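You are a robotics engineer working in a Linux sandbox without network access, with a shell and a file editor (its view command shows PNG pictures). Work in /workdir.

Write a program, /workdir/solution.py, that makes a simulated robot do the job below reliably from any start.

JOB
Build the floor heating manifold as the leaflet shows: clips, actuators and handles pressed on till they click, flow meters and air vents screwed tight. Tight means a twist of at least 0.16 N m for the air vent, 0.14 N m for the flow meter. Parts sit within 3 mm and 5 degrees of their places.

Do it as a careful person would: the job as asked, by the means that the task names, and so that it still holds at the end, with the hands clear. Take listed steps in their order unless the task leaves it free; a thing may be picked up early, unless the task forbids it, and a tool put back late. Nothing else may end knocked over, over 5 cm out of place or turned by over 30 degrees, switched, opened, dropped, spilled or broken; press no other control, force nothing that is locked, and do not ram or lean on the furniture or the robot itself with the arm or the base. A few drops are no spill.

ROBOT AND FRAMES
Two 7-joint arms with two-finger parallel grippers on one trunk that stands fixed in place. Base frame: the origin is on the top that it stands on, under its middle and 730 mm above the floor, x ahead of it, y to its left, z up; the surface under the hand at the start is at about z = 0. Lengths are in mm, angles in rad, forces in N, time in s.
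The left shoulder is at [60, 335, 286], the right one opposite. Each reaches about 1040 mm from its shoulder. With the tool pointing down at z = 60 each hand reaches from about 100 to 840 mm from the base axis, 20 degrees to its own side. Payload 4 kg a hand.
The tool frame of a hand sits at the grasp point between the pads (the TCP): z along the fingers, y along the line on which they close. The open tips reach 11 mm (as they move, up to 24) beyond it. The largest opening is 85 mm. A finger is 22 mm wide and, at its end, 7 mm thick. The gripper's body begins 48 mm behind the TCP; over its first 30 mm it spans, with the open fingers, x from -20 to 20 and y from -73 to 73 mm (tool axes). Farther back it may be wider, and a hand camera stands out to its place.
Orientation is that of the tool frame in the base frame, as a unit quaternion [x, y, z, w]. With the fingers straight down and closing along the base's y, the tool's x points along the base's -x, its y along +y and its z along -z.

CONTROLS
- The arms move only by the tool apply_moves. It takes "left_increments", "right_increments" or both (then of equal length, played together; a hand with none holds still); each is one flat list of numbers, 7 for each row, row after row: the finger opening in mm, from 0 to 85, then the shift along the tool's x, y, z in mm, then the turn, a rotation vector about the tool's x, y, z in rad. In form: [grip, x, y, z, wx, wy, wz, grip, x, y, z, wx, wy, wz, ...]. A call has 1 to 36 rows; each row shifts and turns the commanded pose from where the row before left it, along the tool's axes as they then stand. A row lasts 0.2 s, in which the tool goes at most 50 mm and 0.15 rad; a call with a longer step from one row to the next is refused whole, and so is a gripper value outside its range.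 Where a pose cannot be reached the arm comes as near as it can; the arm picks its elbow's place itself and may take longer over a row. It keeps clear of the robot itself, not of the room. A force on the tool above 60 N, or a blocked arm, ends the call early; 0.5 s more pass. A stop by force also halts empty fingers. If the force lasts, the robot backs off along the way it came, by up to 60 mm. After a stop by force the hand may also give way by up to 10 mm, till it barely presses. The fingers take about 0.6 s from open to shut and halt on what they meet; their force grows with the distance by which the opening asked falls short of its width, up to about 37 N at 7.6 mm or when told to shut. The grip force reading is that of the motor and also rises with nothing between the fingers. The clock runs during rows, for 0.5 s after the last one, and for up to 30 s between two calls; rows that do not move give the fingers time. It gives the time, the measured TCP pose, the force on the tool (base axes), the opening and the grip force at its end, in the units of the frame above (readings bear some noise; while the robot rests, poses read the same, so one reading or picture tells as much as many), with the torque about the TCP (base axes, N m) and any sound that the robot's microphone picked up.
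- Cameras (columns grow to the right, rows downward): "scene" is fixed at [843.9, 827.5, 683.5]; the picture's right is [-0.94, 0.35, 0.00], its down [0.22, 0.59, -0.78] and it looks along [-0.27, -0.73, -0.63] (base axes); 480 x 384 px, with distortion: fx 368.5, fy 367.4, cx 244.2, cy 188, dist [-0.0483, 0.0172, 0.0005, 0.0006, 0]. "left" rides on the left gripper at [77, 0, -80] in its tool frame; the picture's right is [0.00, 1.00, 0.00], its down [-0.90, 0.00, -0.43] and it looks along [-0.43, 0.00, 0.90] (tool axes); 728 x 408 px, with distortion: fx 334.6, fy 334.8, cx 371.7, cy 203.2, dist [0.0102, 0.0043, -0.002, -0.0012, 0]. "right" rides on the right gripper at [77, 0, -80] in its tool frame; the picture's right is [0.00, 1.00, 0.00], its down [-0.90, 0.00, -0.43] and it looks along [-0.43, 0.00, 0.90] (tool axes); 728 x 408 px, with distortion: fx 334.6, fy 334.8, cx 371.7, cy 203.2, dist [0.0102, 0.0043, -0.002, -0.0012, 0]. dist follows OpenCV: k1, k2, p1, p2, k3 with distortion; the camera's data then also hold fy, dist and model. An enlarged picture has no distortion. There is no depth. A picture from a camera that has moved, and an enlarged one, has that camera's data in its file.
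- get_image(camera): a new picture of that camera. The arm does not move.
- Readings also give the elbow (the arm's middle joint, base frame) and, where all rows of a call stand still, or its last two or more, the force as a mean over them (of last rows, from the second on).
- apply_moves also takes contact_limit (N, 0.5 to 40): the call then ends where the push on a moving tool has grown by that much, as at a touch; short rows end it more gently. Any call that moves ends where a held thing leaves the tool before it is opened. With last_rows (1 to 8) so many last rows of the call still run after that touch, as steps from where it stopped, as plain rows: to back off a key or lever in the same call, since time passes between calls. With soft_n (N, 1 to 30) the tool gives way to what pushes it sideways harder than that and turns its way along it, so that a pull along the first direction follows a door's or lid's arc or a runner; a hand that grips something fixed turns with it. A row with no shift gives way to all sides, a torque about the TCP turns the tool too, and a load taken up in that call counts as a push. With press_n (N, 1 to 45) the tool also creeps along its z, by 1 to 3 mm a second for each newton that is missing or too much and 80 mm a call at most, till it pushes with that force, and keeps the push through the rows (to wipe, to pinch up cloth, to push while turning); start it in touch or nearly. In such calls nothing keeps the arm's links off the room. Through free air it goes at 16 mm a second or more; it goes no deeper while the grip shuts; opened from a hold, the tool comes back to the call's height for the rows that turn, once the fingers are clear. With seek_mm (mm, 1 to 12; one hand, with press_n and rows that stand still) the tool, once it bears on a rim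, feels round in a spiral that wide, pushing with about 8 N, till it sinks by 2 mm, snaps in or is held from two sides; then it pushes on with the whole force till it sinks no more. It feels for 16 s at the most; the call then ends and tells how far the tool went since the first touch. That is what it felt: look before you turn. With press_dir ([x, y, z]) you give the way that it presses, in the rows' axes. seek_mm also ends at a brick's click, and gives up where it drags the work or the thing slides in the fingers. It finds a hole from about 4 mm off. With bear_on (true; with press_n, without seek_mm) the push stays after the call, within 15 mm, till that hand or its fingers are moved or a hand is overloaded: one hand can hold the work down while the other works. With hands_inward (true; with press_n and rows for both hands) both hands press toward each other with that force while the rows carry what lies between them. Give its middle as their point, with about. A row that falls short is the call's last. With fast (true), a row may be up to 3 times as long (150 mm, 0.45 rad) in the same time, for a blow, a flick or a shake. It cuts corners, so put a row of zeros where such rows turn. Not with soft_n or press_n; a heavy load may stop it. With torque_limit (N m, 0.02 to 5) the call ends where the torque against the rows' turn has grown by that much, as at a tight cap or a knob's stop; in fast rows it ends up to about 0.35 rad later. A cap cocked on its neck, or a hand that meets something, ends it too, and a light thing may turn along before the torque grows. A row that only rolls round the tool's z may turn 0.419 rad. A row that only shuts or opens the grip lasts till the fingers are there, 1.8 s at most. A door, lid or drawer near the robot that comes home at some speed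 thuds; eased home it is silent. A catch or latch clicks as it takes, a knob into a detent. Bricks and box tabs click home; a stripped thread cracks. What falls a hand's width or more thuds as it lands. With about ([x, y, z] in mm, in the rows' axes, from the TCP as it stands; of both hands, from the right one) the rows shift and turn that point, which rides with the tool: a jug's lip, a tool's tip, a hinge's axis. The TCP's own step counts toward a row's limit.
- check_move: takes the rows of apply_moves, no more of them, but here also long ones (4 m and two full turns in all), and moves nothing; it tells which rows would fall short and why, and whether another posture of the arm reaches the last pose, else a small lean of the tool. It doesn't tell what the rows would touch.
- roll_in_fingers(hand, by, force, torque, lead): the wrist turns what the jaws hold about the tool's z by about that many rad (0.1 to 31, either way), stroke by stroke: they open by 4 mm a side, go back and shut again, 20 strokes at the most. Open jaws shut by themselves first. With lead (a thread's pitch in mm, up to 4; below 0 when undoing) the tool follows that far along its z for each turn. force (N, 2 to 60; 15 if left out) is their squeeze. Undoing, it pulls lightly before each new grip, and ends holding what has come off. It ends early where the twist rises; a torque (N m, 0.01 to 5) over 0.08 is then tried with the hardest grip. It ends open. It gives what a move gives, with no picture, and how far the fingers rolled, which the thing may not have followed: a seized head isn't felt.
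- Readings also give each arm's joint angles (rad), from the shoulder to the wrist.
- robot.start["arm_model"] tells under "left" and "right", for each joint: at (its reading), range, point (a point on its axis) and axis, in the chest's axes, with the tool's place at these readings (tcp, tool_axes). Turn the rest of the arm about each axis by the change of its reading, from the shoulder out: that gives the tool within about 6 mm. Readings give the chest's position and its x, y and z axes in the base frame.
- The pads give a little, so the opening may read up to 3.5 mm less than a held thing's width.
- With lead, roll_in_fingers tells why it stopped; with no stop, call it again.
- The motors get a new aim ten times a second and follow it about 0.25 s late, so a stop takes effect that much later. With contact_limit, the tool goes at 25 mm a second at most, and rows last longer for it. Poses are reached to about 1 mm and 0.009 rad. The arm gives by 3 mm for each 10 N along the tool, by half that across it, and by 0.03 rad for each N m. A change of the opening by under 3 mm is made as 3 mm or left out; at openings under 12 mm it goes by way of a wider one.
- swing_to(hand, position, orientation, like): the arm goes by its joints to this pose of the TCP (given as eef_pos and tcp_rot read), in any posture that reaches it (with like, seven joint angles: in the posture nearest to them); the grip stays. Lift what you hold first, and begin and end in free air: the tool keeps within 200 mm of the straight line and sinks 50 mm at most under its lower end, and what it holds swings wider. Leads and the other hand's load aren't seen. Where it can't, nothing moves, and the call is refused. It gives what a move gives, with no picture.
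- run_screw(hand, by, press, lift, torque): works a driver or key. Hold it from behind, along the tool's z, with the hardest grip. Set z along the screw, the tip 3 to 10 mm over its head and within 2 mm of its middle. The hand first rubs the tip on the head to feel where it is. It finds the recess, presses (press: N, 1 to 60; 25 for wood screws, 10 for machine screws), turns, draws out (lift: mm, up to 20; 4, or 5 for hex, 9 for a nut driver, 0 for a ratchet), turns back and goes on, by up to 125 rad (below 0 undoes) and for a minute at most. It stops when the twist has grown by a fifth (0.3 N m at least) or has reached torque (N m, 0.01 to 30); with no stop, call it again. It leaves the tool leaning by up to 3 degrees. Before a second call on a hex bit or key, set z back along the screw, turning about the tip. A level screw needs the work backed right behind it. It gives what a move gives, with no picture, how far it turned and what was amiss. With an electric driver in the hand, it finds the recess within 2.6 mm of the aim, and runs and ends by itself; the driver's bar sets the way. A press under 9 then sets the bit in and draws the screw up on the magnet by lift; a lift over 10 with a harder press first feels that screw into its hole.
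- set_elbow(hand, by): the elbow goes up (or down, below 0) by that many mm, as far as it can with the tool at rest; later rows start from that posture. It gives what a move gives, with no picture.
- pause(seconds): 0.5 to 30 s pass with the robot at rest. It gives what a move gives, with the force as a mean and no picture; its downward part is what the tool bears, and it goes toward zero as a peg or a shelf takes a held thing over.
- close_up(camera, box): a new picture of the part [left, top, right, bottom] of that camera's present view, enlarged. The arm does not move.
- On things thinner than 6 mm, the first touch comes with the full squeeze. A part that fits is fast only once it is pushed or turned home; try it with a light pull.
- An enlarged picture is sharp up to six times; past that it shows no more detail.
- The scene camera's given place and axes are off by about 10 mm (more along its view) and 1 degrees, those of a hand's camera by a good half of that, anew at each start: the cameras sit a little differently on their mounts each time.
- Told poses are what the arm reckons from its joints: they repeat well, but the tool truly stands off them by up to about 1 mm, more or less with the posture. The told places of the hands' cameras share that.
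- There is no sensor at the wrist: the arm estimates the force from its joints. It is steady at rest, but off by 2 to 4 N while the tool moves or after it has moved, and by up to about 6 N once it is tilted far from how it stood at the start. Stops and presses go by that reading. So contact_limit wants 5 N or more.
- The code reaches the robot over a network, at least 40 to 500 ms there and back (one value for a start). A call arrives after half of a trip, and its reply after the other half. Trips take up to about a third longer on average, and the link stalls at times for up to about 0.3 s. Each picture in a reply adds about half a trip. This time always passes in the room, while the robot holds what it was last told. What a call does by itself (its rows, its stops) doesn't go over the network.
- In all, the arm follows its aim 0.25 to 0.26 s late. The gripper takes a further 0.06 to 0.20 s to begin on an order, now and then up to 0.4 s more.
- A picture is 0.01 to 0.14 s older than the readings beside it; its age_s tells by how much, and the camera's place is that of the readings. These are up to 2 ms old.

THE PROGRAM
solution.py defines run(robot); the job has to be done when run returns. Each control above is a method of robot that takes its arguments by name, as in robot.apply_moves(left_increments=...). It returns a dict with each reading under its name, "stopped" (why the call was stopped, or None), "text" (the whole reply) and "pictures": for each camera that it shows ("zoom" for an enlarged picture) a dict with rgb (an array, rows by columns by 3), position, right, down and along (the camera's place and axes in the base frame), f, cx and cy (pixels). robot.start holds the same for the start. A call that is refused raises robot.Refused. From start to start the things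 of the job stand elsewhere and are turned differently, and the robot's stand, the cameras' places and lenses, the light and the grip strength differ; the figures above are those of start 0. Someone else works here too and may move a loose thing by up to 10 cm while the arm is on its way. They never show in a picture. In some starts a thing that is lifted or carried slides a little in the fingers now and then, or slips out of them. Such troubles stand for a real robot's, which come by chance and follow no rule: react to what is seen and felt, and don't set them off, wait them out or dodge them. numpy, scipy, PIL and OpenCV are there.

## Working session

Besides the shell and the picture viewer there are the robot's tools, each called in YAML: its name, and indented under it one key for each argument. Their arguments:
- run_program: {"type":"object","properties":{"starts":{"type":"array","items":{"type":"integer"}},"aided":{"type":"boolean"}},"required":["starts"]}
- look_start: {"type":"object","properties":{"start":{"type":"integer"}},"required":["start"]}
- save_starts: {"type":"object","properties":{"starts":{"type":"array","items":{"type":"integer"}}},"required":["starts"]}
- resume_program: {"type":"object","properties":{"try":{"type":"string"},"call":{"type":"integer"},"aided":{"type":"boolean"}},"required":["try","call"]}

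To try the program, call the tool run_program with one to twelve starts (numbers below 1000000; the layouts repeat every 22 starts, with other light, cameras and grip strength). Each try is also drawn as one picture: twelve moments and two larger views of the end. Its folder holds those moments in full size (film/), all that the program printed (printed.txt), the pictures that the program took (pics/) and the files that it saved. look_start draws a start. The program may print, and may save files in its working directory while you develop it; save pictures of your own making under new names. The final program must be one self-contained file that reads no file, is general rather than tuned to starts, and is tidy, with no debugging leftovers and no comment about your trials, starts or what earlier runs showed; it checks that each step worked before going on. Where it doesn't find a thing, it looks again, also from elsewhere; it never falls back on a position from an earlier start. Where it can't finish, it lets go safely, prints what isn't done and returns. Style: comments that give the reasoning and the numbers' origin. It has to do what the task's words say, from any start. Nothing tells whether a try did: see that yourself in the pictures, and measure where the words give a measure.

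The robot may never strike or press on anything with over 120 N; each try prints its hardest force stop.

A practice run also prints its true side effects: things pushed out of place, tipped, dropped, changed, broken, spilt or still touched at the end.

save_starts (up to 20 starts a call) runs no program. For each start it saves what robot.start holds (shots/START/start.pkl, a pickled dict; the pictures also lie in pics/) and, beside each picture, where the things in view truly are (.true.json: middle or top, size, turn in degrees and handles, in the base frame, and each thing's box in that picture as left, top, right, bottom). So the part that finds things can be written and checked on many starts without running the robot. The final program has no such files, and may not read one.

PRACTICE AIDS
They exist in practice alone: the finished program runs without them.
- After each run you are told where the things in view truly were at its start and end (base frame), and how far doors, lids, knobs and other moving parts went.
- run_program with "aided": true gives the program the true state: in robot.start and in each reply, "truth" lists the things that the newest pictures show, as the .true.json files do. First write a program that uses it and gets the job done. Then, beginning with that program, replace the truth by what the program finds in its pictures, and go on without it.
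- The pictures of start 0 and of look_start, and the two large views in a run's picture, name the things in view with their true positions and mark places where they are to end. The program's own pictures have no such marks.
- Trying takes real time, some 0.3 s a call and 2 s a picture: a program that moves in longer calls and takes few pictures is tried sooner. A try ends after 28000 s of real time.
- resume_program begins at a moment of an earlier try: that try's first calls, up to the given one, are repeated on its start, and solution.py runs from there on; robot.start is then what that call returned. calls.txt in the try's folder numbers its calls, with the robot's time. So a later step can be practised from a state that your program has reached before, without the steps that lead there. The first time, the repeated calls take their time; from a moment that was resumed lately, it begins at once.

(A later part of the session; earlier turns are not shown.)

```bash
cd /workdir && sed -n 1,330p dev/60_job.py
```

```text
# ---------------------------------------------------------------------------------------------
# The job.
# ---------------------------------------------------------------------------------------------

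@dataclasses.dataclass
class Seat:
    """Where a part goes: at which bar, how far along it, and how high its underside is over the bar's top."""

    kind: Kind
    bar: str
    x: float
    height: float

    def __str__(self):
        return f'{self.kind.name} at {self.x:.0f} mm on the {BARS[self.bar].name}'


SEATS = ([Seat(CLIP, bar, x, -22.3) for bar in BAR_Y for x in (-SADDLE_X, SADDLE_X)]
         + [Seat(METER, 'red', x, 4) for x in PORTS_X]
         + [Seat(VENT, bar, VENT_X, 4) for bar in BAR_Y]
         + [Seat(ACTUATOR, 'blue', x, 4) for x in PORTS_X]
         + [Seat(HANDLES[bar], bar, SPINDLE_X, 6) for bar in BAR_Y]
         + [Seat(THERMOMETERS[bar], bar, POCKET_X, 3) for bar in BAR_Y])

# The wrist's twist reads to about 0.05 N m, so the twist asked for lies well over what counts as tight.
TIGHT = {METER: 0.14 + 0.11, VENT: 0.16 + 0.11}
ATTEMPTS = 12  # at each step


class Job:
    def __init__(self, robot):
        self.robot, self.bench = robot, None
        self.arms = [Arm(robot, 'left'), Arm(robot, 'right')]
        self.busy = list(self.arms)  # the arms that aren't parked
        self.bars_to_do, self.to_do = list(BAR_Y), list(SEATS)

    # ----- Moving about -----

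    def relief(self):
        return Relief(self.bench, self.bench.besides()) if self.bench and self.bench.bars else Unseen

    def park(self, arm):
        """Takes an arm up and out to its own side."""
        if arm in self.busy:
            yaw = np.clip(arm.sign * wrap(yaw_of(arm.aim @ DOWN) - arm.sign * 2.5) + 2.5, 0.5, 4) * arm.sign
            arm.fly(self.relief(), shift(380, 560 * arm.sign, 330) @ turn(Z, yaw) @ DOWN)
            self.busy.remove(arm)

    def use(self, arm):
        for other in self.arms:
            if other is not arm:
                self.park(other)
        self.busy = [arm]
        return arm

    def hover(self, arm, relief, T, least=45):
        """Goes to above a pose, where the hand and its load are clear of all that is near."""
        top = raised(T, max(relief.rise(T, arm.points) + 14, least))
        self.use(arm).fly(relief, top, T)
        return top[2, 3] - T[2, 3]

    # ----- Looking -----

    def view(self, arm, point, distance, yaw):
        relief, options = self.relief(), []
        for off in (0, -0.3, 0.3, -0.6, 0.6, -1, 1):
            options += [(cost + 2 * abs(off), T) for cost, T in viewpoints(arm, relief, point, distance, [yaw + off])]
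        if not options:
            raise Stuck('a place is out of sight')
        self.use(arm).fly(relief, min(options, key=lambda option: option[0])[1])
        return arm.look()

    def views_round(self, arm, x, y, distance, quarters):
        """Pictures of a place in the kit's frame, with the hand turned outward by so many quarter turns."""
        point, ahead = apply(self.bench.frame, (x, y, MAT_TOP)), yaw_of(self.bench.frame) - np.pi / 2
        return [self.view(arm, point, distance, ahead + arm.sign * quarter * np.pi / 2) for quarter in quarters]

    def survey(self):
        """Finds the plate, calibrates the cameras on it, and finds all the rest."""
        for arm in self.arms:
            arm.slide(raised(arm.aim, max(330 - arm.aim[2, 3], 1)))
        wide, plates = {}, []
        for arm in self.arms:
            places = ((480, 0), (480, 220 * arm.sign), (480, -180 * arm.sign), (640, 0), (330, 0))
            sightings = (find_plate(self.view(arm, np.array([x, y, 0]), 460, 0.4 * arm.sign)) for x, y in places)
            plate = plates[0] if plates else next(filter(None, sightings), None)
            if not plate:
                raise Stuck('the plate is nowhere to be seen')
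            self.bench = Bench(plate)
            views = self.views_round(arm, 0, -40, 430, (0, 1, 2))
            seen = [(view, plate) for view in views if (plate := find_plate(view))]
            if len(seen) < 2:
                raise Stuck('the plate shows too badly to calibrate on')
            plate, _ = calibrate(*zip(*seen))
            wide[arm] = views + self.views_round(arm, 330 * arm.sign, -20, 430, (3, 2, 1, 0))
            fit(plate, wide[arm], (3, 2, 2, 1.5, 1, 0.8, 0.6, 0.5), LEVEL, calibrate=True)
            plates.append(plate)
        views = sum(wide.values(), [])
        for view in views:
            view.forget()
        fit(plates[0], views, doubt=LEVEL)
        self.bench = bench = Bench(plates[0])
        bench.furniture.append(find_leaflet(views, bench))
        for arm in self.arms:
            arm.to_leaflet = inv(bench.furniture[-1].T @ turn(X, SHEET_SLOPE))
        middle = [view for arm in self.arms for view in wide[arm][:3]]
        on_rests = [(x, y, BAR_ON_RESTS - 15, 0, 0, 0) for x, y in ((-30, -230), (30, -100))]
        bench.bars = {colour: find_bar(colour, middle, bench, *on_rests) for colour in BAR_Y}
        for bar in bench.bars.values():
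            bar.checked = bar.quality > GOOD
        for arm in self.arms:
            self.update(wide[arm][3:], apply(bench.frame, (400 * arm.sign, 0, 0)), 350)
        self.update(middle, bench.frame[:3, 3], 280)
        # Now that nothing is in doubt below, closer pictures settle how each camera is tilted.
        for arm in self.arms[::-1]:
            close = [self.views_round(arm, x * arm.sign, -30, 220, [quarter])[0] for x, quarter in ((110, 0.5), (-60, 2))]
            fit(Thing(PLATE, bench.plate.T), wide[arm] + close, (1.5, 1, 0.8, 0.6, 0.5), LEVEL, calibrate=True)

    def update(self, views, centre, radius, doubted=()):
        """Brings what is known of the loose parts near a point up to date from new pictures.

        Parts that are still plainly where they were stay; the doubted ones must also beat other poses.
        """
        bench = self.bench
        views = [view.among([bench.plate, *bench.bars.values(), *bench.fitted]) for view in views]
        near = [t for t in bench.loose if np.linalg.norm((t.middle - centre)[:2]) < radius and sum(v.sees(t.middle[None])[0] for v in views) > 1]
        for thing in near:
            refine(thing, [v for v in views if v.sees(thing.middle[None])[0]], bench.besides(thing, bench.woodwork))
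        rivals = [t for t in near if t.quality < SURE or t in doubted]
        bench.loose = [t for t in bench.loose if t not in rivals]
        kinds = list(dict.fromkeys(seat.kind for seat in self.to_do))
        found = find_parts(views, bench, centre, radius, bench.besides(bench.woodwork), kinds, rivals)
        for thing in near + found:
            settle(thing, bench)
        # There are no more parts than seats; of more, the least sure are gone from there or never were.
        # The manifold's metal mimics parts, so one that seems to lie in it counts only if one is missing.
        things, bench.loose = sorted(bench.loose + found, key=lambda t: 0.1 * self.has_fallen_in(t) - t.quality), []
        for thing in things:
            missing = sum(seat.kind is thing.kind for seat in self.to_do) - sum(t.kind is thing.kind for t in bench.loose)
            if thing.kind in kinds and missing >= self.has_fallen_in(thing):
                bench.loose.append(thing)

    def has_fallen_in(self, thing):
        return bool(not self.bars_to_do and self.bench.within(thing.middle, MANIFOLD, -20))

    def views_of(self, point):
        """Close pictures of a place from three sides."""
        relief, views = self.relief(), []
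        options = {arm: viewpoints(arm, relief, point, 200, np.radians(np.arange(0, 360, 30))) for arm in self.arms}
        arm = min(self.arms, key=lambda arm: sum(sorted([cost for cost, _ in options[arm]] + [9] * 16)[:16]) - 6 * (arm in self.busy))
        if not options[arm]:
            raise Stuck('a place is out of sight')
        self.use(arm).fingers(85)
        for _ in range(3):
            def cost(option):
                apart = [angle_between((option[1] @ Camera.TOLD)[:3, 2], view.pose[:3, 2]) for view in views]
                return option[0] + 0.1 * np.abs(arm.posture(option[1])[0] - arm.joints).sum() + 8 * sum(max(0.75 - a, 0) for a in apart)

            arm.fly(relief, min(options[arm], key=cost)[1])
            views.append(arm.look())
        return views

    def inspect(self, point, doubted=(), radius=110):
        views = self.views_of(point)
        self.update(views, point, radius, doubted)
        for thing in self.bench.loose:
            thing.checked = np.linalg.norm((thing.middle - point)[:2]) < 25 or thing.checked
        return views

    def candidates(self, kind):
        """The loose parts of a kind, but for those that a close look has hardly borne out."""
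        return [t for t in self.bench.loose if t.kind is kind and (t.quality > FAIR or not t.checked)]

    def search(self, kind):
        """Looks for a missing part: over the whole table, into the manifold, and over the table from closer by."""
        places = ([(x, -20, 400, 350) for x in (330, -360, 0)] + [(x, 0, 230, 140) for x in (-190, -80, 30, 140)]
                  + [(x, y, 330, 230) for x in (330, -330, 0, -560) for y in (-130, 110)])
        for x, y, distance, radius in places:
            point = apply(self.bench.frame, (x, y, 0))
            arm = min(self.arms, key=lambda arm: np.linalg.norm(point - arm.shoulder))
            self.use(arm).fingers(85)
            with contextlib.suppress(Stuck):
                self.update(self.views_round(arm, x, y, distance, (0, 1, 2, 3)), point, radius)
            if self.candidates(kind):
                return

    # ----- Taking and putting down -----

    def grip(self, arm, thing, grasp):
        bench, kind = self.bench, thing.kind
        thing.checked = False
        self.use(arm).fingers(grasp.opening)
        height = self.hover(arm, self.relief(), thing.T @ grasp.tool)
        # A last look, in the posture of the grasp, takes out the arm's own error and shows if the thing was moved.
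        seen = Thing(kind, thing.T)
        refine(seen, [arm.look(thing.middle, 2 * kind.shape.radius + 50)], bench.besides(thing, bench.woodwork), doubt=LEVEL)
        moved = not is_same(kind, seen.T, thing.T, 4, 0.15)
        if seen.quality < (SURE + 0.05 if moved else GOOD + 0.05):
            raise Stuck(f'the {kind.name} is not where it was')
        thing.T = seen.T
        if moved and not any(g.opening == grasp.opening for g in Planner(bench, self.arms, thing).free([grasp])):
            raise Stuck(f'the {kind.name} has moved too near to something')
        T = raised(thing.T @ grasp.tool, 0.6)  # the arm ends a descent about that much low
        if not arm.is_at(raised(T, height), 2):
            arm.slide(raised(T, height))
        if not arm.slide(T, 4, contact_limit=8) and arm.tool[2, 3] > T[2, 3] + 1.5:
            raise Stuck(f'the hand met something on its way down to the {kind.name}')
        arm.fingers(0)
        if abs(arm.opening - grasp.width) > grasp.slack:
            arm.fingers(grasp.opening)
            raise Stuck(f'the fingers missed the {kind.name}')
        # The pads centre the thing between them; the other ways it stays as far off as the tool is.
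        off = (inv(arm.tool) @ thing.T @ grasp.tool)[:3, 3] * [1, 0, 1]
        arm.load = Thing(kind, shift(*off) @ inv(grasp.tool))
        arm.grasp = dataclasses.replace(grasp, width=min(grasp.width, arm.opening + 1))
        bench.loose = [t for t in bench.loose if t is not thing]
        if (way_out := bench.way_out(thing))[:3, 3].any():
            arm.slide(raised(way_out @ arm.aim, 1.5), 2.5, contact_limit=10)

    def check_load(self, arm, hangs=False):
        """Looks whether the load still sits in the fingers as it was taken; if it slid, notes how it sits now.

        One picture hardly tells distance, but a load that hangs straight down can only have slid along the fingers.
        """
        load = arm.load
        view = arm.look(apply(arm.tool, load.middle), 2 * load.kind.shape.radius + 30)
        view.tool = np.eye(4)
        doubt = np.array([0.2, 0.3, 4, 0.01, 0.01, 0.01] if hangs else [3, 0.5, 3, 0.01, 0.15, 0.01])
        trials = [Thing(load.kind, shift(*down * arm.tool[2, :3] * [-1, 0, -1]) @ load.T) for down in (0, 4, 8, -5)]
        seen = max(trials, key=lambda t: refine(t, [view], doubt=doubt) - 0.01 * np.linalg.norm(t.middle - load.middle))
        if seen.quality > GOOD and not is_same(load.kind, seen.T, load.T, 1.8, 0.06):
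            load.T = seen.T

    def put_down(self, arm, T, by_touch=False):
        """Sets the load down with the tool at about T; by_touch, wherever it meets the ground."""
        goal = T @ inv(arm.grasp.tool)
        height = self.hover(arm, self.relief(), T, 25)
        self.check_load(arm)
        T = goal @ inv(arm.load.T)
        if arm.slide(raised(T, 7), 4, contact_limit=8) or by_touch:
            arm.slide(raised(T, -10 if by_touch else -1.5), 1, contact_limit=5)
        if arm.tool[2, 3] > T[2, 3] + 5 and not by_touch:
            raise Stuck(f'something is in the way of the {arm.load.kind.name}')
        thing = Thing(arm.load.kind, arm.tool @ arm.load.T)
        settle(thing, self.bench)
        thing.quality, thing.checked = SURE, thing.tilt < 0.1 and not by_touch  # what lies may roll
        self.bench.loose.append(thing)
        self.let_go(arm, max(Relief(self.bench, [thing]).rise(arm.tool, hand_points(arm.grasp.opening)) + 15, height))

    def let_go(self, arm, height):
        arm.load = None
        arm.fingers(arm.grasp.opening)
        if not arm.is_at(arm.aim, 1.2):  # what was left of a push has let the tool spring forward
            arm.aim = arm.tool
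        arm.slide(raised(arm.aim, height), 12)

    def recover(self):
        """After a mishap: puts down what a hand still holds, lifts it clear, and looks for what it lost."""
        for arm in list(self.busy):
            if arm.load and arm.load.kind not in LOOSE:
                arm.slide(raised(arm.aim, -60), 2.5, contact_limit=8)
                self.bench.bars[arm.load.kind.colour].T = arm.tool @ arm.load.T
                self.let_go(arm, 60)
            # What was lost may lie anywhere round the fingers, so they go straight up.
            arm.slide(raised(arm.aim, np.clip(self.relief().rise(arm.aim, arm.points) + (70 if arm.lost else 15), 1, 150)), 8)
            if arm.load:
                held = Thing(arm.load.kind, arm.tool @ arm.load.T)
                self.put_aside(arm)
                if self.has_fallen_in(held):  # what stopped it there may be a part that fell in unseen
                    self.look_for(held)
            elif arm.lost:
                lost, arm.lost = arm.lost, None
                self.look_for(lost)

    def put_aside(self, arm):
        thing = Thing(arm.load.kind, arm.tool @ arm.load.T)
        ups = np.vstack([thing.kind.ready, thing.kind.sides])
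        _, across, along = arm.load.T[:3, :3] @ ups.T  # best is the hand upright and closing along the level
        arm.grasp = dataclasses.replace(arm.grasp, tool=inv(arm.load.T), up=ups[(along + np.abs(across)).argmin()])
        planner = Planner(self.bench, self.arms, thing)
        spots = [spot for spot in planner.spots(arm, thing.middle) if np.linalg.norm((spot[1] - thing.middle)[:2]) > 50]
        T = planner.put_downs(arm, arm.grasp, spots, worst=20)[0] if spots else None
        if T is None:
            raise Stuck(f'there is no free place for the {thing.kind.name}')
        self.put_down(arm, T, by_touch=True)

    def look_for(self, lost):
        """Looks below where a thing left the fingers; over its seat, it may have dropped onto that."""
        if lost.kind not in LOOSE:
            self.bench.bars[lost.kind.colour].T = lost.T
            return
        views, seat = self.inspect(lost.middle * [1, 1, 0] + 30 * Z, radius=160), self.to_do[0]
        if seat.kind is lost.kind and np.linalg.norm((lost.T - self.home(seat))[:2, 3]) < 40:
            part = self.on_seat(seat, views)
            self.bench.loose += [part] * part.checked

    def on_seat(self, seat, views):
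        """The part that best fits some pictures on or just over a seat."""
        part = max((Thing(seat.kind, raised(self.home(seat), z)) for z in (0, 5, 10, 16)), key=lambda t: refine(t, views, self.bench.fixed))
        part.checked = bool(part.quality > FAIR + 0.05)
        return part

    # ----- Getting a part ready -----

    def fetch(self, seat):
        """Gets a part for a seat into a hand, upright and held from above; gives that arm."""
        bench, kind = self.bench, seat.kind
        for _ in range(12):
            for _ in range(2):
                if not self.candidates(kind):
                    self.search(kind)
            things = self.candidates(kind) or [t for t in bench.loose if t.kind is kind]
            if not things:
                raise Hopeless(f'no {kind.name} is to be found')
            thing = min(things, key=lambda t: self.effort(t, seat)) if len(things) > 1 else things[0]
            if not thing.checked:
                self.inspect(thing.middle, [thing])
                continue
            picks = self.top_picks(Planner(bench, self.arms, thing), seat)
            if picks:
                _, arm, grasp = picks[0]
                self.grip(arm, thing, grasp)
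                return arm
            self.shift_part(thing, self.home(seat)[:3, 3])
        raise Stuck(f'no {kind.name} could be stood up')

    def shift_part(self, thing, toward):
        """Does the next thing toward having a part upright on a free place.

        That is to move it, or else a neighbour that is in the way, or else either with a rough grasp.
```

```bash
cd /workdir && sed -n 330,580p dev/60_job.py
```

```text
        That is to move it, or else a neighbour that is in the way, or else either with a rough grasp.
        """
        near = sorted(self.bench.loose, key=lambda t: np.linalg.norm(t.middle - thing.middle))[:4]
        near = [t for t in near if np.linalg.norm(t.middle - thing.middle) < 110]
        for plan, part in itertools.product((Planner.next_move, Planner.rough_move), near):
            if move := plan(Planner(self.bench, self.arms, part), toward if part is thing else part.middle):
                if not part.checked:
                    return self.inspect(part.middle, [part])
                _, arm, grasp, T = move
                self.grip(arm, part, grasp)
                return self.put_aside(arm) if T is None else self.put_down(arm, T)
        thing.checked = False
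        raise Stuck(f'there is no way to take the {thing.kind.name}')

    def clear_site(self):
        """Takes away the parts that the bars' ends would lie on or cover."""
        bench = self.bench
        self.inspect(apply(bench.frame, (SPINDLE_X, 0, 30)))
        for _ in range(12):
            sites = [((-242, 180), (y - 38, y + 38)) for y in BAR_Y.values()]
            things = [t for t in bench.loose if t.quality > FAIR and any(bench.within(apply(t.T, t.kind.shape.corners), site).any() for site in sites)]
            if not things:
                return
            self.shift_part(things[0], things[0].middle)

    def top_picks(self, planner, seat):
        def also(arm, grasp):
            T = planner.thing.T @ grasp.tool
            turning = np.abs(arm.posture(T)[0] - arm.joints).sum()
            return self.tool_at_seat(arm, T, seat)[0] + 0.05 * turning + 0.6 * (arm not in self.busy)

        up = planner.thing.T[2, :3]
        return planner.picks(top_grasps(seat.kind, up), also) if up[2] > np.cos(np.arccos(seat.kind.ready[0, 2]) + 0.45) else []

    def tool_at_seat(self, arm, taken, seat):
        """The cost and the pose of holding a part at its seat, closing across the bar; a dial keeps its turn."""
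        weight = 10 if seat.kind in THERMOMETERS.values() else 0.1
        poses = [self.home(seat) @ shift(z=seat.kind.hold[0]) @ turn(Z, a) @ DOWN for a in (0, np.pi)]
        return min(((arm.cost(raised(T, 60), T) + weight * angle_between(T[:3, 0], taken[:3, 0]), T) for T in poses), key=lambda o: o[0])

    def effort(self, thing, seat):
        """About how hard a part is to get at.  A doubtful one comes last, and one that fell into the manifold first."""
        planner = Planner(self.bench, self.arms, thing)
        plan = (0,) if self.top_picks(planner, seat) else planner.move(seat.kind.ready, self.home(seat)[:3, 3]) or (20 + thing.tilt,)
        return plan[0] + 100 * max(SURE - thing.quality, 0) - 3 * thing.checked - 25 * self.has_fallen_in(thing)

    # ----- Fitting -----

    def carrier(self, seat):
        """What a part goes on, and where on that.  A clip goes by its saddle, as a bar may lie a mm or two along."""
        if seat.kind is CLIP:
            return self.bench.plate, shift(seat.x, BAR_Y[seat.bar], BAR_IN_SADDLES + seat.height - PLATE_TOP)
        return self.bench.bars[seat.bar], shift(seat.x, 0, seat.height)

    def home(self, seat):
        carrier, place = self.carrier(seat)
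        return carrier.T @ place

    def take_bar(self, colour, home):
        bench = self.bench
        bar = bench.bars[colour]
        if not bar.checked:  # it was dropped or laid badly, and may lie any way near where it was last
            y = bench.local(bar.middle)[1]
            self.use(self.busy[0]).fingers(85)
            views = self.views_round(self.busy[0], -28, y, 360, (0, 1, 2, 3))
            refine(bar, views, spreads=(8, 5, 3, 2, 1.2, 0.8, 0.5))
            found = find_bar(colour, views, bench, (-40, y - 80, 28, -2, -0.12, -0.25), (40, y + 80, 85, 2, 0.12, 0.25))
            bar = bench.bars[colour] = max(bar, found, key=lambda t: t.quality)
        options = []
        for grasp in itertools.islice(Planner(bench, self.arms, bar).free(bar_grasps(bar)), 12):
            squared = TUBE @ tip_onto(grasp.tool[:3, 2], -Z) @ inv(TUBE) @ grasp.tool
            options += [(grasp.cost + arm.cost(bar.T @ grasp.tool, raised(home @ squared, 40), home @ squared) - (arm in self.busy), arm, grasp, squared)
                        for arm in self.arms]
        cost, arm, grasp, squared = min(options, key=lambda option: option[0], default=[UNREACHABLE] * 4)
        if cost > UNREACHABLE - 2:
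            raise Stuck(f'there is no way to take the {bar.kind.name}')
        self.grip(arm, bar, grasp)
        arm.load.T = arm.load.T @ grasp.tool @ inv(squared)
        return arm

    def lay_bar(self, colour):
        """Lifts a bar into its saddles.  It weighs 8 N, so it goes slowly and just clear of what lies below."""
        bench, home = self.bench, self.bench.frame @ shift(0, BAR_Y[colour], BAR_IN_SADDLES)
        arm = self.take_bar(colour, home)
        bar = bench.bars[colour]
        relief, points = Relief(bench, bench.besides(bar)), arm.points
        way = inv(arm.aim) @ home @ inv(arm.load.T)
        poses = [arm.aim @ nudge(x) for x in np.linspace(np.zeros(6), [*way[:3, 3], *rotvec(way)], 34)]
        poses = [raised(T, max(relief.rise(T, points) + 14, 0)) for T in poses]
        arm.slide(poses[0], 5)
        arm.trace(poses[1:], contact_limit=15)
        self.check_load(arm)
        T = home @ inv(arm.load.T)
        arm.slide(raised(T, max(arm.tool[2, 3] - T[2, 3], 24)), 5)  # its underside clears the saddles' cheeks from 18 mm on
        arm.slide(raised(T, -5), 2.5, contact_limit=8)
        arm.slide(raised(arm.aim, -1))
        self.let_go(arm, 100)
        bar.T = home
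        refine(bar, [arm.look()], doubt=LEVEL, spreads=(5, 3, 2, 1.2, 0.8, 0.5))
        if bar.quality < GOOD or not is_same(bar.kind, bar.T, home, 1.8, 0.02):
            raise Stuck(f'the {bar.kind.name} lies off its place')

    def seat_in(self, view, seat, part):
        """A seat's pose as one picture shows it, which takes out the arm's error in that posture."""
        carrier, place = self.carrier(seat)
        others = [t for t in (*self.bench.bars.values(), *self.bench.fitted, part) if t is not carrier]
        trials = [Thing(carrier.kind, carrier.T @ shift(x)) for x in (0, -2, 2)]
        shares = [fit(trial, [view], (2, 1.5, 1, 0.7, 0.5, 0.5), np.array([1.5, 1.5, 0.2, 0.001, 0.001, 0.002]), others) for trial in trials]
        return trials[np.argmax(np.add(shares, (0.05, 0, 0)))].T @ place

    def mount(self, arm, seat):
        """Puts the part in a hand on its seat and makes it fast."""
        bench, kind, load, home = self.bench, seat.kind, arm.load, self.home(seat)
        load.T = load.T @ arm.grasp.tool @ inv(top_grasps(kind)[0].tool)  # the same pose, but for the part's symmetry
        arm.grasp = top_grasps(kind)[0]
        T, relief = self.tool_at_seat(arm, arm.aim, seat)[1], self.relief()
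        spin = inv(home) @ T @ inv(arm.grasp.tool)
        height = self.hover(arm, relief, T, 30)
        self.check_load(arm, hangs=True)
        T = self.seat_in(arm.look(home[:3, 3], 150), seat, Thing(kind, arm.tool @ load.T)) @ spin @ inv(load.T)
        if not arm.slide(raised(T, 22), 5, contact_limit=8):  # no stud or pocket stands over 17 mm high
            raise Stuck(f'something is in the way of the {kind.name}')
        arm.clicked = False
        arm.slide(raised(T, -2), 1.6, contact_limit=5)
        if kind in TIGHT:
            self.screw(arm, T, TIGHT[kind])
        elif kind in THERMOMETERS.values():
            arm.stay(2, press_n=5)  # it is a loose fit
            self.seek(arm, T, 5)
        else:
            self.press(arm, T)
        self.let_go(arm, height + 5)
        self.confirm(arm, seat)
        bench.fitted.append(Thing(kind, home))

    def confirm(self, arm, seat):
        """Looks whether a part has stayed on its seat; in doubt, from three more sides."""
        home = self.home(seat)
        view = arm.look(home[:3, 3], 150)
        home = self.seat_in(view, seat, Thing(seat.kind, home))
        part = Thing(seat.kind, home)
        refine(part, [view], self.bench.fixed, doubt=np.array([0.5, 0.5, 3, 0.03, 0.03, 0.1]))
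        if part.quality < FAIR or not is_same(seat.kind, part.T, home, 2.5, 0.07):
            part = self.on_seat(seat, self.views_of(home[:3, 3]))
            if part.quality < GOOD or not is_same(seat.kind, part.T, home, 3, 0.09):
                self.bench.loose += [part] * part.checked
                raise Stuck(f'the {seat.kind.name} does not sit on its seat')

    def seek(self, arm, T, gap):
        """If a part stops more than gap mm above its place: presses lightly, and then feels round for the seat."""
        def is_high(more=0):
            return arm.tool[2, 3] > T[2, 3] + gap + more

        if is_high():
            arm.stay(2, press_n=6)
            if is_high():
                arm.stay(3, press_n=9, seek_mm=3)  # a wider circle would lever the bar out of its clips
            missed = is_high(0.9) or np.linalg.norm((arm.tool - T)[:2, 3]) > 3.5  # or it has sunk beside the seat
            arm.stay(2, press_n=2)
            if missed:
                raise Stuck(f'the {arm.load.kind.name} does not find its seat')

    def press(self, arm, T):
        """Presses a part on, harder and harder, till it clicks."""
        self.seek(arm, T, 3.5)
        for force in (25, 36, 45):
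            if not arm.clicked:
                arm.stay(5, press_n=force)
        if not arm.clicked:  # the force reads up to 4 N high; 3 mm more of the arm's give make 10 N
            arm.play([(0, 0, 1, 0, 0, 0)] * 3 + [np.zeros(6)] * 2)
        arm.stay(5, press_n=2)
        if not arm.clicked:
            raise Stuck(f'the {arm.load.kind.name} does not click')

    def screw(self, arm, T, torque):
        """Turns a part till the twist rises to torque.  Its thread has three turns of 1.5 mm: 18.8 rad."""
        self.seek(arm, T, 6)
        total = 0
        for _ in range(4):
            angle, tight = arm.roll(31, torque=torque, lead=1.5)
            total += angle
            if tight and total > 16:
                return
            if total > 30:
                break
        for _ in range(2):  # it has jammed or never caught, so it comes off again
            arm.roll(-12, lead=-1.5)
        raise Stuck(f'the {arm.load.kind.name} does not go tight')

    def press_again(self, seat):
        """Presses on a fitted clip with the shut fingers."""
        arm, (_, T) = min(((arm, self.tool_at_seat(arm, arm.aim, seat)) for arm in self.arms), key=lambda o: o[1][0] - (o[0] in self.busy))
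        T = raised(T, tip_of(0))
        self.use(arm).fingers(0)
        height = self.hover(arm, self.relief(), T, 20)
        arm.slide(raised(T, -2), 2.5, contact_limit=5)
        arm.stay(5, press_n=42)
        arm.slide(raised(arm.aim, height + 12), 6)

    def persist(self, what, step):
        """Does a step, with new attempts after mishaps."""
        for attempt in range(ATTEMPTS):
            try:
                if attempt:
                    self.recover()
                return step()
            except Stuck as why:
                print(f'{what}: {why}')
        raise Hopeless(f'{what}: gave up')

    def work(self):
        if not self.bench:
            self.persist('survey', self.survey)
        if len(self.bars_to_do) == 2:
            self.persist('clearing', self.clear_site)
        for colour in list(self.bars_to_do):
            self.persist(BARS[colour].name, lambda: self.lay_bar(colour))
            self.bars_to_do.remove(colour)
        self.bench.reserved = (-280, 220), (LANE, 130)
        for seat in list(self.to_do):
            self.persist(seat, lambda: self.mount(self.fetch(seat), seat))
            self.to_do.remove(seat)
            if any(arm.popped for arm in self.arms):  # a clip was heard to let go
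                for clip in (s for s in SEATS if s.kind is CLIP and s not in self.to_do):
                    self.persist(clip, lambda: self.press_again(clip))
                for arm in self.arms:
                    arm.popped = False

    def leave(self):
        """Puts down what a hand may still hold, and takes both hands away."""
        with contextlib.suppress(Stuck):
            if any(arm.load for arm in self.arms):
                self.recover()
        for arm in self.arms:
            with contextlib.suppress(Stuck):
                self.park(arm)


def run(robot):
    job = Job(robot)
    try:
        job.work()
    except (Stuck, Hopeless) as why:
        print(why)
    job.leave()
    undone = [BARS[colour].name for colour in job.bars_to_do] + [str(seat) for seat in job.to_do]
    print('Not done: ' + '; '.join(undone) if undone else 'The manifold is built.')
```

```bash
cd /workdir && cat dev/35_find.py && cat dev/t17.py dev/t32.py dev/t35.py dev/v0.py
```

```text
# ---------------------------------------------------------------------------------------------
# The bench: what stands where.
# ---------------------------------------------------------------------------------------------

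class Bench:
    """The kit's frame, and what is known to stand and lie on the table."""

    TABLE = (-760, 480), (-276, 262)  # the part of the table top that is searched

    def __init__(self, plate):
        self.frame = shift(*plate.T[:2, 3]) @ turn(Z, yaw_of(plate.T))
        self.plate, self.woodwork = plate, Thing(WOODWORK, self.frame)
        self.furniture = [plate, self.woodwork, Thing(TRUNK, np.eye(4))]
        self.bars, self.fitted, self.loose = {}, [], []
        self.reserved = (-280, 220), (-280, 130)  # nothing is put down there: the manifold's place and the bars' way to it

    @property
    def fixed(self):
        return self.furniture + list(self.bars.values()) + self.fitted

    def besides(self, *things):
        return [t for t in self.fixed + self.loose if t not in things]

    def local(self, points):
        return apply(inv(self.frame), points)

    def within(self, points, area, margin=0.0):
        local = self.local(points)
        return np.all([(local[..., i] > lo + margin) & (local[..., i] < hi - margin) for i, (lo, hi) in enumerate(area)], axis=0)

    def ground(self, points, margin=0.0):
        return MAT_TOP * self.within(points, MAT, margin)

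    def peril(self, points):
        """About how likely a part that falls at each point is to end out of reach: on the floor, or in the manifold.

        It rolls some 60 mm on the mat and three times as far on the bare table.
        """
        local, (low, high) = self.local(points)[..., :2], np.transpose(MAT) + (np.transpose(self.TABLE) - np.transpose(MAT)) / 3
        return np.exp(-np.minimum(local - low, high - local).min(-1).clip(0) / 60) + 0.5 * self.within(points, MANIFOLD)

    def tracks(self, start, end):
        """Ways to carry a part along: directly or by the lane, and first out from among its neighbours to any side."""
        (x0, y0, z), (x1, y1, _) = self.local([start, end])
        ways = [[], [(x1, LANE)], [(x0, y1)], [(x1, y0)], [(x0, LANE)]] + [[(x, LANE), (x1, LANE)] for x in (x0, -270, 215)]
        exits = [[]] + [[(x0 + 50 * np.cos(a), y0 + 50 * np.sin(a))] for a in np.arange(8) * np.pi / 4]
        return [apply(self.frame, polyline([(x, y, z) for x, y in [(x0, y0), *out, *way, (x1, y1)]])) for out in exits for way in ways]

    def over_bar(self, points):
        found = np.zeros(points.shape[:-1], bool)
        for bar in self.bars.values():
            x, y, _ = np.moveaxis(apply(inv(bar.T), points), -1, 0)
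            found |= (x > -217) & (x < 160) & (np.abs(y) < 18)
        return found

    def way_out(self, thing):
        """The shift that takes a part out from under a bar; none, for most."""
        for bar in self.bars.values():
            x, y, z = apply(inv(bar.T) @ thing.T, thing.kind.shape.skin).T
            under = (x > -217) & (x < 160) & (np.abs(y) < 17) & (z < -26)
            if under.any() and thing.kind in LOOSE:
                side = np.sign(y.mean())
                return shift(*(17 - side * y[under]).max() * side * bar.T[:3, 1])
        return np.eye(4)


def is_same(kind, A, B, mm, rad):
    """Whether two poses of a part differ by less than that, its symmetry aside."""
    return (np.linalg.norm(apply(A, kind.shape.middle) - apply(B, kind.shape.middle)) < mm
            and A[:3, 2] @ B[:3, 2] > np.cos(rad) and (kind.fold == ROUND or abs(A[:3, 0] @ B[:3, 0]) > np.cos(rad)))


def overlap(a, b):
    """The share of a's surface that lies in b: well inside it, or also on its surface if b may be the same part."""
    if np.linalg.norm(a.middle - b.middle) > a.kind.shape.radius + b.kind.shape.radius:
        return 0.0
    return np.mean(b.kind.shape.gap(apply(inv(b.T) @ a.T, a.kind.shape.skin[::7])) < (0.5 if b.kind in LOOSE else -1.8))


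def guesses(kind, seed, views, bench, rng, count=3):
    """A few unlike poses near a point in which the part's outline matches the views."""
    shape = kind.shape
    corners = shape.corners[::1 + len(shape.corners) // 60] - shape.middle
    lift = max(seed[2] - MAT_TOP - 25, 0)  # on a bar, it may hang down its sides or lie on its ports

    def heights(turns, middles):
        points = corners @ turns.transpose(0, 2, 1) + middles[:, None]
        return (points[..., 2] - bench.ground(points, 2)).min(1)

    def cost(turns, middles, size):
        poses = np.tile(np.eye(4), (len(turns), 1, 1))
        poses[:, :3, :3], poses[:, :3, 3] = turns, middles - turns @ shape.middle
        colour, edge = mismatch(kind, poses, views, 5 + 7 * size)
        height = heights(turns, middles)
        return poses, colour + (1 - size / 2) * edge + 0.03 * np.maximum(-2 - height, 0) + 0.004 * np.maximum(height - 3 - 1.5 * lift, 0)

    # Most parts lie on a side, so most trial poses do; the others lean any way.  The best of them
    # each breed ever closer variants and keep their own best, which keeps them unlike.
    sides = Rotation.from_rotvec(np.outer(rng.uniform(0, 7, 1600), Z)) * Rotation.create_group('O')[rng.integers(24, size=1600)]
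    turns = np.concatenate([sides.as_matrix(), Rotation.random(800, random_state=rng).as_matrix()])
    middles = seed + rng.normal(0, 10, (len(turns), 3))
    middles[:, 2] += lift * rng.uniform(0.7, 1.5, len(turns)) - heights(turns, middles)
    poses, costs = cost(turns, middles, 1.2)
    for size, lines in ((1, 60), (0.8, 50), (0.6, 40), (0.5, 30), (0.4, 24), (0.3, 20), (0.2, 16)):
        if costs.min() > 0.95 and size < 0.5:
            return []
        best = np.argsort(costs)[:lines]
        steps = rng.normal(0, size, (lines, 16, 6)) * [4, 4, 1.5, 0.15, 0.15, 0.25] * rng.uniform(0.3, 1.5, (lines, 16, 1))
        steps[:, 0] = 0
        turns = Rotation.from_rotvec(steps[..., 3:].reshape(-1, 3)).as_matrix() @ np.repeat(turns[best], 16, axis=0)
        middles = (middles[best, None] + steps[..., :3]).reshape(-1, 3)
        poses, costs = cost(turns, middles, size)
        best = 16 * np.arange(lines) + costs.reshape(lines, 16).argmin(1)
        turns, middles, poses, costs = turns[best], middles[best], poses[best], costs[best]
    chosen = []
    for i in np.argsort(costs):
        if costs[i] < costs.min() + 0.2 and not any(is_same(kind, poses[i], T, 6, 0.35) for T in chosen):
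            chosen.append(poses[i])
    return [Thing(kind, T) for T in chosen[:count]]


def refine(thing, views, others=(), **options):
    """Fits a thing's outline, and notes how well edges and colours then agree with it."""
    others = [o for o in others if np.linalg.norm(o.middle - thing.middle) < o.kind.shape.radius + 70]
    share = fit(thing, views, others=others, **options)
    colour, edge = mismatch(thing.kind, thing.T[None], views, 6)[:, 0]
    thing.quality = (share + 1 - edge) / 2 - colour / 2
    return thing.quality


GOOD, FAIR, SURE = 0.35, 0.45, 0.55  # a part in plain view gets about 0.7, and what only looks like one under 0.45


def seeds(colour, views, bench, centre, radius):
    """Points near a centre where the views agree on a small patch of a colour, the clearest first."""
    steps, k = np.arange(-radius, radius + 1, 4.0), COLOURS.index(colour)
    grid = np.stack([*np.meshgrid(steps, steps), np.zeros((len(steps),) * 2)], axis=2) + [centre[0], centre[1], 0]
    grid[..., 2] = np.where(bench.over_bar(grid), BAR_IN_SADDLES, bench.ground(grid)) + (25 if colour == 'white' else 12)
    votes, count = np.zeros((2, len(steps), len(steps)), np.float32)
    for view in views:
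        pixels = view.project(grid)
        shown = sample((view.misses[k] >= 0).astype(np.uint8), pixels) * view.sees(grid)
        votes += shown * (sample(view.colours[k], pixels) / 255)
        count += shown
    votes = (votes / np.maximum(count, min(2, len(views)))) ** 2
    votes = cv2.GaussianBlur(votes, (0, 0), 1.5) - cv2.GaussianBlur(votes, (0, 0), 9)
    votes *= bench.within(grid, bench.TABLE, 3) & (np.linalg.norm(grid[..., :2] - centre[:2], axis=2) < radius)
    peaks = (votes == cv2.dilate(votes, np.ones((7, 7)))) & (votes > (0.3 if colour == 'white' else 0.1))
    return grid[peaks][np.argsort(-votes[peaks])]


def find_parts(views, bench, centre, radius, known, kinds=LOOSE, rivals=()):
    """The loose parts within a radius, other than the known things; of rivals for a place, the best."""
    rng, trials, sure = np.random.default_rng(0), list(rivals), list(known)
    for colour in ('red', 'brass', 'blue', 'white', 'dark'):
        for seed in seeds(colour, views, bench, centre, radius):
            near = sorted((v for v in views if v.sees(seed[None])[0]), key=lambda v: np.linalg.norm(v.pose[:3, 3] - seed) / v.f)[:4]
            for kind in kinds:
                if colour in (kind.colour, kind.shape.colours[1]) and all(t.kind.shape.gap(apply(inv(t.T), [seed]))[0] > 4 for t in sure):
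                    things = guesses(kind, seed, near, bench, rng)
                    things.sort(key=lambda t: -refine(t, near, sure))
                    trials += things
                    sure += [t for t in things[:1] if t.quality > SURE]
    found = []
    for thing in sorted(trials, key=lambda t: -t.quality):
        if thing.quality > GOOD and all(overlap(thing, t) < 0.08 for t in known + found):
            found.append(thing)
    return found


def find_leaflet(views, bench):
    """The leaflet, by its lower edge and its sides; it stands somewhere behind the plate."""
    top = LEAFLET.shape.corners[2] * [0, 1, 1]
    lines = [(np.linspace((-210, 0, 6), (210, 0, 6), 30), X)] + [(np.linspace((x, 0, 6), top * 0.7 + x * X, 14), unit(top)) for x in (-210, 210)]

    def score(x):
        poses, total = bench.frame @ level_poses(x * [1, 1, 0], x[:, 2]), 0
        for points, tangent in lines:
            seen, count = 0, 4
            for view in views:
                C = inv(view.pose) @ poses
                strength, shown, _ = edge_strength(view, points @ C[:, :3, :3].transpose(0, 2, 1) + C[:, None, :3, 3], C[:, None, :3, :3] @ tangent)
                seen, count = seen + (strength * shown).sum(1), count + shown.sum(1)
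            total = total + seen / count
        return total / 3

    rng = np.random.default_rng(0)
    x = rng.uniform((-200, 115, -0.35), (200, 260, 0.35), (12000, 3))
    for size in (8, 5, 3, 2):
        best = x[np.argsort(-score(x))[:100]]
        x = np.vstack([best, np.repeat(best, 15, axis=0) + rng.normal(0, size, (1500, 3)) * [1.5, 1, 0.005]])
    x = x[score(x).argmax()]
    return Thing(LEAFLET, bench.frame @ shift(x[0], x[1]) @ turn(Z, x[2]))


def find_bar(colour, views, bench, low, high):
    """A bar whose tube lies within bounds on its place and on its roll, pitch and yaw in the kit's frame."""
    kind, rng = BARS[colour], np.random.default_rng(0)

    def poses(x):
        T = level_poses(x[:, :3], x[:, 5])
        T[:, :3, :3] = Rotation.from_euler('xyz', x[:, 3:]).as_matrix()
        return bench.frame @ T @ inv(TUBE)

    def cost(x, size):
        return mismatch(kind, poses(x), views, 5 + 7 * size).sum(0)

    x = rng.uniform(low, high, (6000, 6))
    costs = cost(x, 1.2)
    for size, lines in ((1, 100), (0.8, 80), (0.6, 60), (0.5, 50), (0.4, 40), (0.3, 30), (0.2, 20), (0.15, 20)):
        steps = rng.normal(0, size, (lines, 24, 6)) * [8, 4, 5, 0.2, 0.025, 0.025] * rng.uniform(0.3, 1.5, (lines, 24, 1))
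        steps[:, 0] = 0
        x = np.clip(x[np.argsort(costs)[:lines], None] + steps, low, high)
        costs = cost(x.reshape(-1, 6), size).reshape(lines, 24)
        x, costs = x[np.arange(lines), costs.argmin(1)], costs.min(1)
    bars = [Thing(kind, T) for T in poses(x[np.argsort(costs)[:5]])]
    return max(bars, key=lambda bar: refine(bar, views, doubt=np.where(np.equal(low, high), LEVEL, ANY_POSE)))


def settle(thing, bench):
    """Takes out what a fit leaves loose: a part that nearly rests on level ground does, and a round one has any spin."""
    kind = thing.kind
    ups = np.vstack([Z, -Z, *kind.sides, *kind.ready])
    if kind.fold == ROUND:
        thing.T = thing.T @ turn(Z, np.arctan2(thing.T[2, 1], thing.T[2, 0]))
    up = ups[(ups @ thing.T[2, :3]).argmax()]
    middle = shift(*thing.middle)
    T = middle @ tip_onto(thing.T[:3, :3] @ up, Z) @ inv(middle) @ thing.T
    corners = apply(T, kind.shape.corners)
    gap = corners[:, 2].min() - bench.ground(thing.middle)
    if up @ thing.T[2, :3] > np.cos(0.08) and (abs(gap) < 2 or kind in THERMOMETERS.values()):
        thing.T = raised(T, -gap * (abs(gap) < 2))
# kinematic dry run of the whole job on a recorded survey
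exec(open('dev/v0.py').read())
START=pickle.load(open(sorted(glob.glob('shots/*/start.pkl'))[0],'rb'))
class Fake:
    Refused=ValueError
    def __init__(s): s.start=START; s.rows=0; s.loaded=[]; s.swings=0
    def reply(s,a,T,w=None):
        q,c=a.postures(T); q=q[(np.abs(q-a.joints).sum(1)+c.clip(0,3)).argmin()]
        return {a.side+'_'+k:v for k,v in dict(eef_pos=T[:3,3],tcp_rot=Rotation.from_matrix(T[:3,:3]).as_quat(),contact_force=[0,0,0],ft_torque=[0,0,0],opening=w).items()}|{a.side+'_joint angles':q,'stopped':None,'heard':'snap','fingers rolled':18}
    def apply_moves(s,**k):
        a=s.job.arms['right_increments' in k]; rows=np.reshape(k[a.side+'_increments'],(-1,7)); T=a.tool
        for r in rows:
            assert np.linalg.norm(r[1:4])<50 and np.linalg.norm(r[4:])<0.15, r
            T=T@nudge(r[1:]); s.rows+=1
            a.joints=s.reply(a,T)[a.side+'_joint angles']
            if a.load: s.loaded.append([*s.job.bench.local(apply(T,a.load.middle)),a.postures(T)[1].min()])
        return s.reply(a,T,rows[-1,0] or s.width)
    def swing_to(s,hand,position,orientation,like):
        a=s.job.arms[hand=='right']; a.joints=np.array(like); s.swings+=bool(a.load); return s.reply(a,pose(position,Rotation.from_quat(orientation).as_matrix()),a.opening)
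    def roll_in_fingers(s,hand,**k):
        a=s.job.arms[hand=='right']; return s.reply(a,a.tool,a.opening)|{'stopped':'torque'}
import types; Arm.look=lambda a,*x: types.SimpleNamespace(pose=a.tool@Camera.TOLD)
def refine(t,*a,**k): t.quality=0.7; return 0.7
Job.check_load=lambda *a,**k: None; Job.confirm=lambda *a: None; Job.seat_in=lambda j,v,s,p: j.home(s); Job.update=lambda *a: None
def search(*a): raise Hopeless('missing')
Job.search=search
_grip=Job.grip
def grip(j,a,t,g,*x): j.robot.width=g.width; return _grip(j,a,t,g,*x)
Job.grip=grip
_low=Arm.low_way; LOW=[]
def low(a,*x):
    r=_low(a,*x); LOW.append(r is not None); return r
Arm.low_way=low
for name in sys.argv[1:]:
    r=Run(name); b=r.bench(0); f=Fake(); j=f.job=Job(f); j.bench=b; t0=time.time(); LOW.clear()
    for t in b.bars.values(): t.checked=True
    for a in j.arms: a.to_leaflet=inv(b.furniture[-1].T@turn(X,SHEET_SLOPE))
    try: j.work()
    except Hopeless as e: print(e,j.to_do[0])
    L=np.array(f.loaded); P=apply(b.frame,L[:,:3])
    print(name,'rows',f.rows,'loaded',len(L),'z pct',np.percentile(L[:,2],[25,50,75,95,100]).round(),'over manifold',b.within(P,MANIFOLD).sum(),'off mat',(~b.within(P,MAT,20)).sum(),'low ok',sum(LOW),len(LOW),'swings',f.swings,'awk %.1f'%L[:,3].max(),'%.0fs'%(time.time()-t0),flush=True)
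    np.save('v/path_%s.npy'%name,L)
# dry survey: do all the views plan, for every recorded layout?
src=open('dev/t17.py').read().split("for name in sys.argv")[0]; exec(src)
for name in sys.argv[1:]:
    r=Run(name); b0=r.bench(0); f=Fake(); j=f.job=Job(f); j.bench=Bench(b0.plate); out=[]
    try:
        for arm in j.arms:
            arm.slide(raised(arm.aim, max(330 - arm.aim[2, 3], 1)))
            j.views_round(arm,0,-40,430,(0,1,2)); j.views_round(arm,330*arm.sign,-20,430,(3,2,1,0)); out.append(arm.tool[:3,3].round())
        j.bench=b0
        for a in j.arms: a.to_leaflet=inv(b0.furniture[-1].T@turn(X,SHEET_SLOPE))
        for arm in j.arms[::-1]:
            for x,q in ((110,0.5),(-60,2)): j.views_round(arm,x*arm.sign,-30,220,[q])
        ok=[]
        for x, y, distance, radius in ([(x, -20, 400, 350) for x in (330, -360, 0)] + [(x, 0, 230, 140) for x in (-190, -80, 30, 140)]+ [(x, y, 330, 230) for x in (330, -330, 0, -560) for y in (-130, 110)]):
            point = apply(j.bench.frame, (x, y, 0)); arm = min(j.arms, key=lambda arm: np.linalg.norm(point - arm.shoulder))
            try: j.views_round(arm,x,y,distance,(0,1,2,3))
            except Stuck as e: ok.append((x,y,str(e)))
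        print(name,'ok',*out,ok,flush=True)
    except Stuck as e: print(name,'STUCK',e,flush=True)
# multi-start last look, on recorded ones
exec(open('dev/v0.py').read())
import re
for name in sys.argv[1:]:
    R=Run(name); lines=open(R.d+'/log.txt').read().split('\n')
    tags=[int(re.match(r'\s+#(\d+) see',l).group(1)) for p,l in zip(lines,lines[1:]) if p.startswith('  take') and re.match(r'\s+#(\d+) see',l)]
    for f in R.fits:
        if f['what']=='one' and f['tags'][0] in tags and 'before' in f:
            t=unpack(f['things'])[0]
            if t.quality>0.72 or t.kind not in LOOSE: continue
            v=R.view(f['tags'][0]); b=R.bench(f['tags'][0]); T0=np.array(f['before']); t0=time.time()
            if t.tilt<0.1 and b.within(t.middle,MAT,10) and 'thermo' not in t.kind.name: T0=raised(T0,MAT_TOP-apply(T0,t.kind.shape.corners)[:,2].min())
            others=[o for o in b.fixed if o is not b.woodwork]
            tr=[Thing(t.kind,shift(*d)@T0) for d in [np.zeros(3)]+[r*turn(Z,a)[:3,0] for r,n in((4,6),(8,6)) for a in np.arange(n)*2*np.pi/n+r/4*0.5]]
            qs=[refine(x,[v],others,doubt=LEVEL) for x in tr]; k=np.argmax(qs); d=tr[k].middle-t.middle
            print(name,f['tags'][0],t.kind.name,'t%d'%np.degrees(t.tilt),'%.2f -> %.2f (first %.2f)'%(t.quality,qs[k],qs[0]),k,d.round(1),'***'*int(np.linalg.norm(d)>1),'%.1fs'%(time.time()-t0))
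# offline access to a run's views and fits
import sys,pickle,time,glob,ast; sys.path.insert(0,'.')
for f in sorted(glob.glob('dev/[0-8][0-9]_*.py')): exec(compile(open(f).read(),f,'exec'))
from tool_mont import mont
np.set_printoptions(precision=2,suppress=True,linewidth=170)
KINDS = {k.name: k for k in [*LOOSE, *BARS.values(), PLATE, WOODWORK, LEAFLET, TRUNK]}
def unpack(ts):
    out = []
    for n, T, q in ts:
        out.append(Thing(KINDS[n], np.array(T))); out[-1].quality = q
    return out
def many(f):
    out=[]
    with open(f,'rb') as h:
        while True:
            try: out.append(pickle.load(h))
            except EOFError: return out
class Run:
    def __init__(s,name):
        s.d='runs/'+name; s.raw={v['tag']:v for v in many(s.d+'/views.pkl')}; s.fits=many(s.d+'/fits.pkl')
        try: s.states=[ast.literal_eval(l.replace('np.float64','').replace('np.int64','')) for l in open(s.d+'/states.txt')]
        except FileNotFoundError: s.states=[]
    def bench(s,tag=0):
        S=([x for x in s.states if x['calls']<=tag] or s.states[:1])[-1]; f=unpack(S['furniture']); b=Bench(f[0]); b.furniture=f; b.woodwork=f[1]
        b.bars={c:unpack(t)[0] for c,t in S['bars'].items()}; b.fitted=unpack(S['fitted']); b.loose=unpack(S['loose']); b.S=S; return b
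    def view(s,tag,final=True):
        r=s.raw[tag]; v=View.__new__(View); c=Camera(); c.mount,c.mat=r['mount'],r['mat']
        if final and s.states: c.mount,c.mat=map(np.array,s.bench(tag).S['cams'][r['side']=='right'])
        v.tool,v.camera,v.opening,v.f,v.centre,v.scale=r['tool'],c,r['opening'],r['f'],r['centre'],r['scale']
        v.rgba=cv2.imdecode(np.frombuffer(r['png'],'u1'),-1); v.tag=tag; return v
    def fit(s,tag):
        f=[f for f in s.fits if tag in f['tags']][-1]; vs=[s.view(t) for t in f['tags']]
        if f['what']=='hand':
            for v in vs: v.tool=np.eye(4)
        return vs,unpack(f['things']),f
def outl(t,view,sp):
    sh=t.kind.shape
    if None in sh.colours and t.kind in (WOODWORK,LEAFLET): sh=Shape([('red',c) for _,c in sh.solids])
    o=outline(sh,inv(view.pose)@t.T,sp)
    return [] if o is None else view.project(apply(t.T,o[0])).clip(-999,2000)
def draw(view,things,sp=3,col=(0,255,0),k=1):
    im=cv2.resize(view.rgba[:,:,2::-1],None,fx=k,fy=k,interpolation=cv2.INTER_CUBIC); im=(255*(im/255.)**0.8).astype('u1')
    for t in things:
        for p in outl(t,view,sp): cv2.circle(im,tuple(np.round(((p+.5)*k-.5)*16).astype(int)),12,col,-1,cv2.LINE_AA,4)
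    return im
def crop(view,P,things=(),size=90,out=240):
    c=view.project(np.array(P,float)); h=size/2*view.f/np.linalg.norm(view.pose[:3,3]-P); sc=out/(2*h)
    M=np.array([[sc,0,out/2-sc*c[0]],[0,sc,out/2-sc*c[1]]])
    im=cv2.warpAffine(np.ascontiguousarray(view.rgba[:,:,2::-1]),M,(out,out),flags=cv2.INTER_CUBIC); im=(255*(im/255.)**0.7).astype('u1')
    for t in things:
        for p in outl(t,view,size/45): cv2.circle(im,tuple(np.round((M@[*p,1])*16).astype(int)),12,(0,255,0),-1,cv2.LINE_AA,4)
    return im
def desc(t,b): return '%s%s t%d q%.2f' % (t.kind.name, b.local(t.middle).round(1), np.degrees(t.tilt), t.quality)
```

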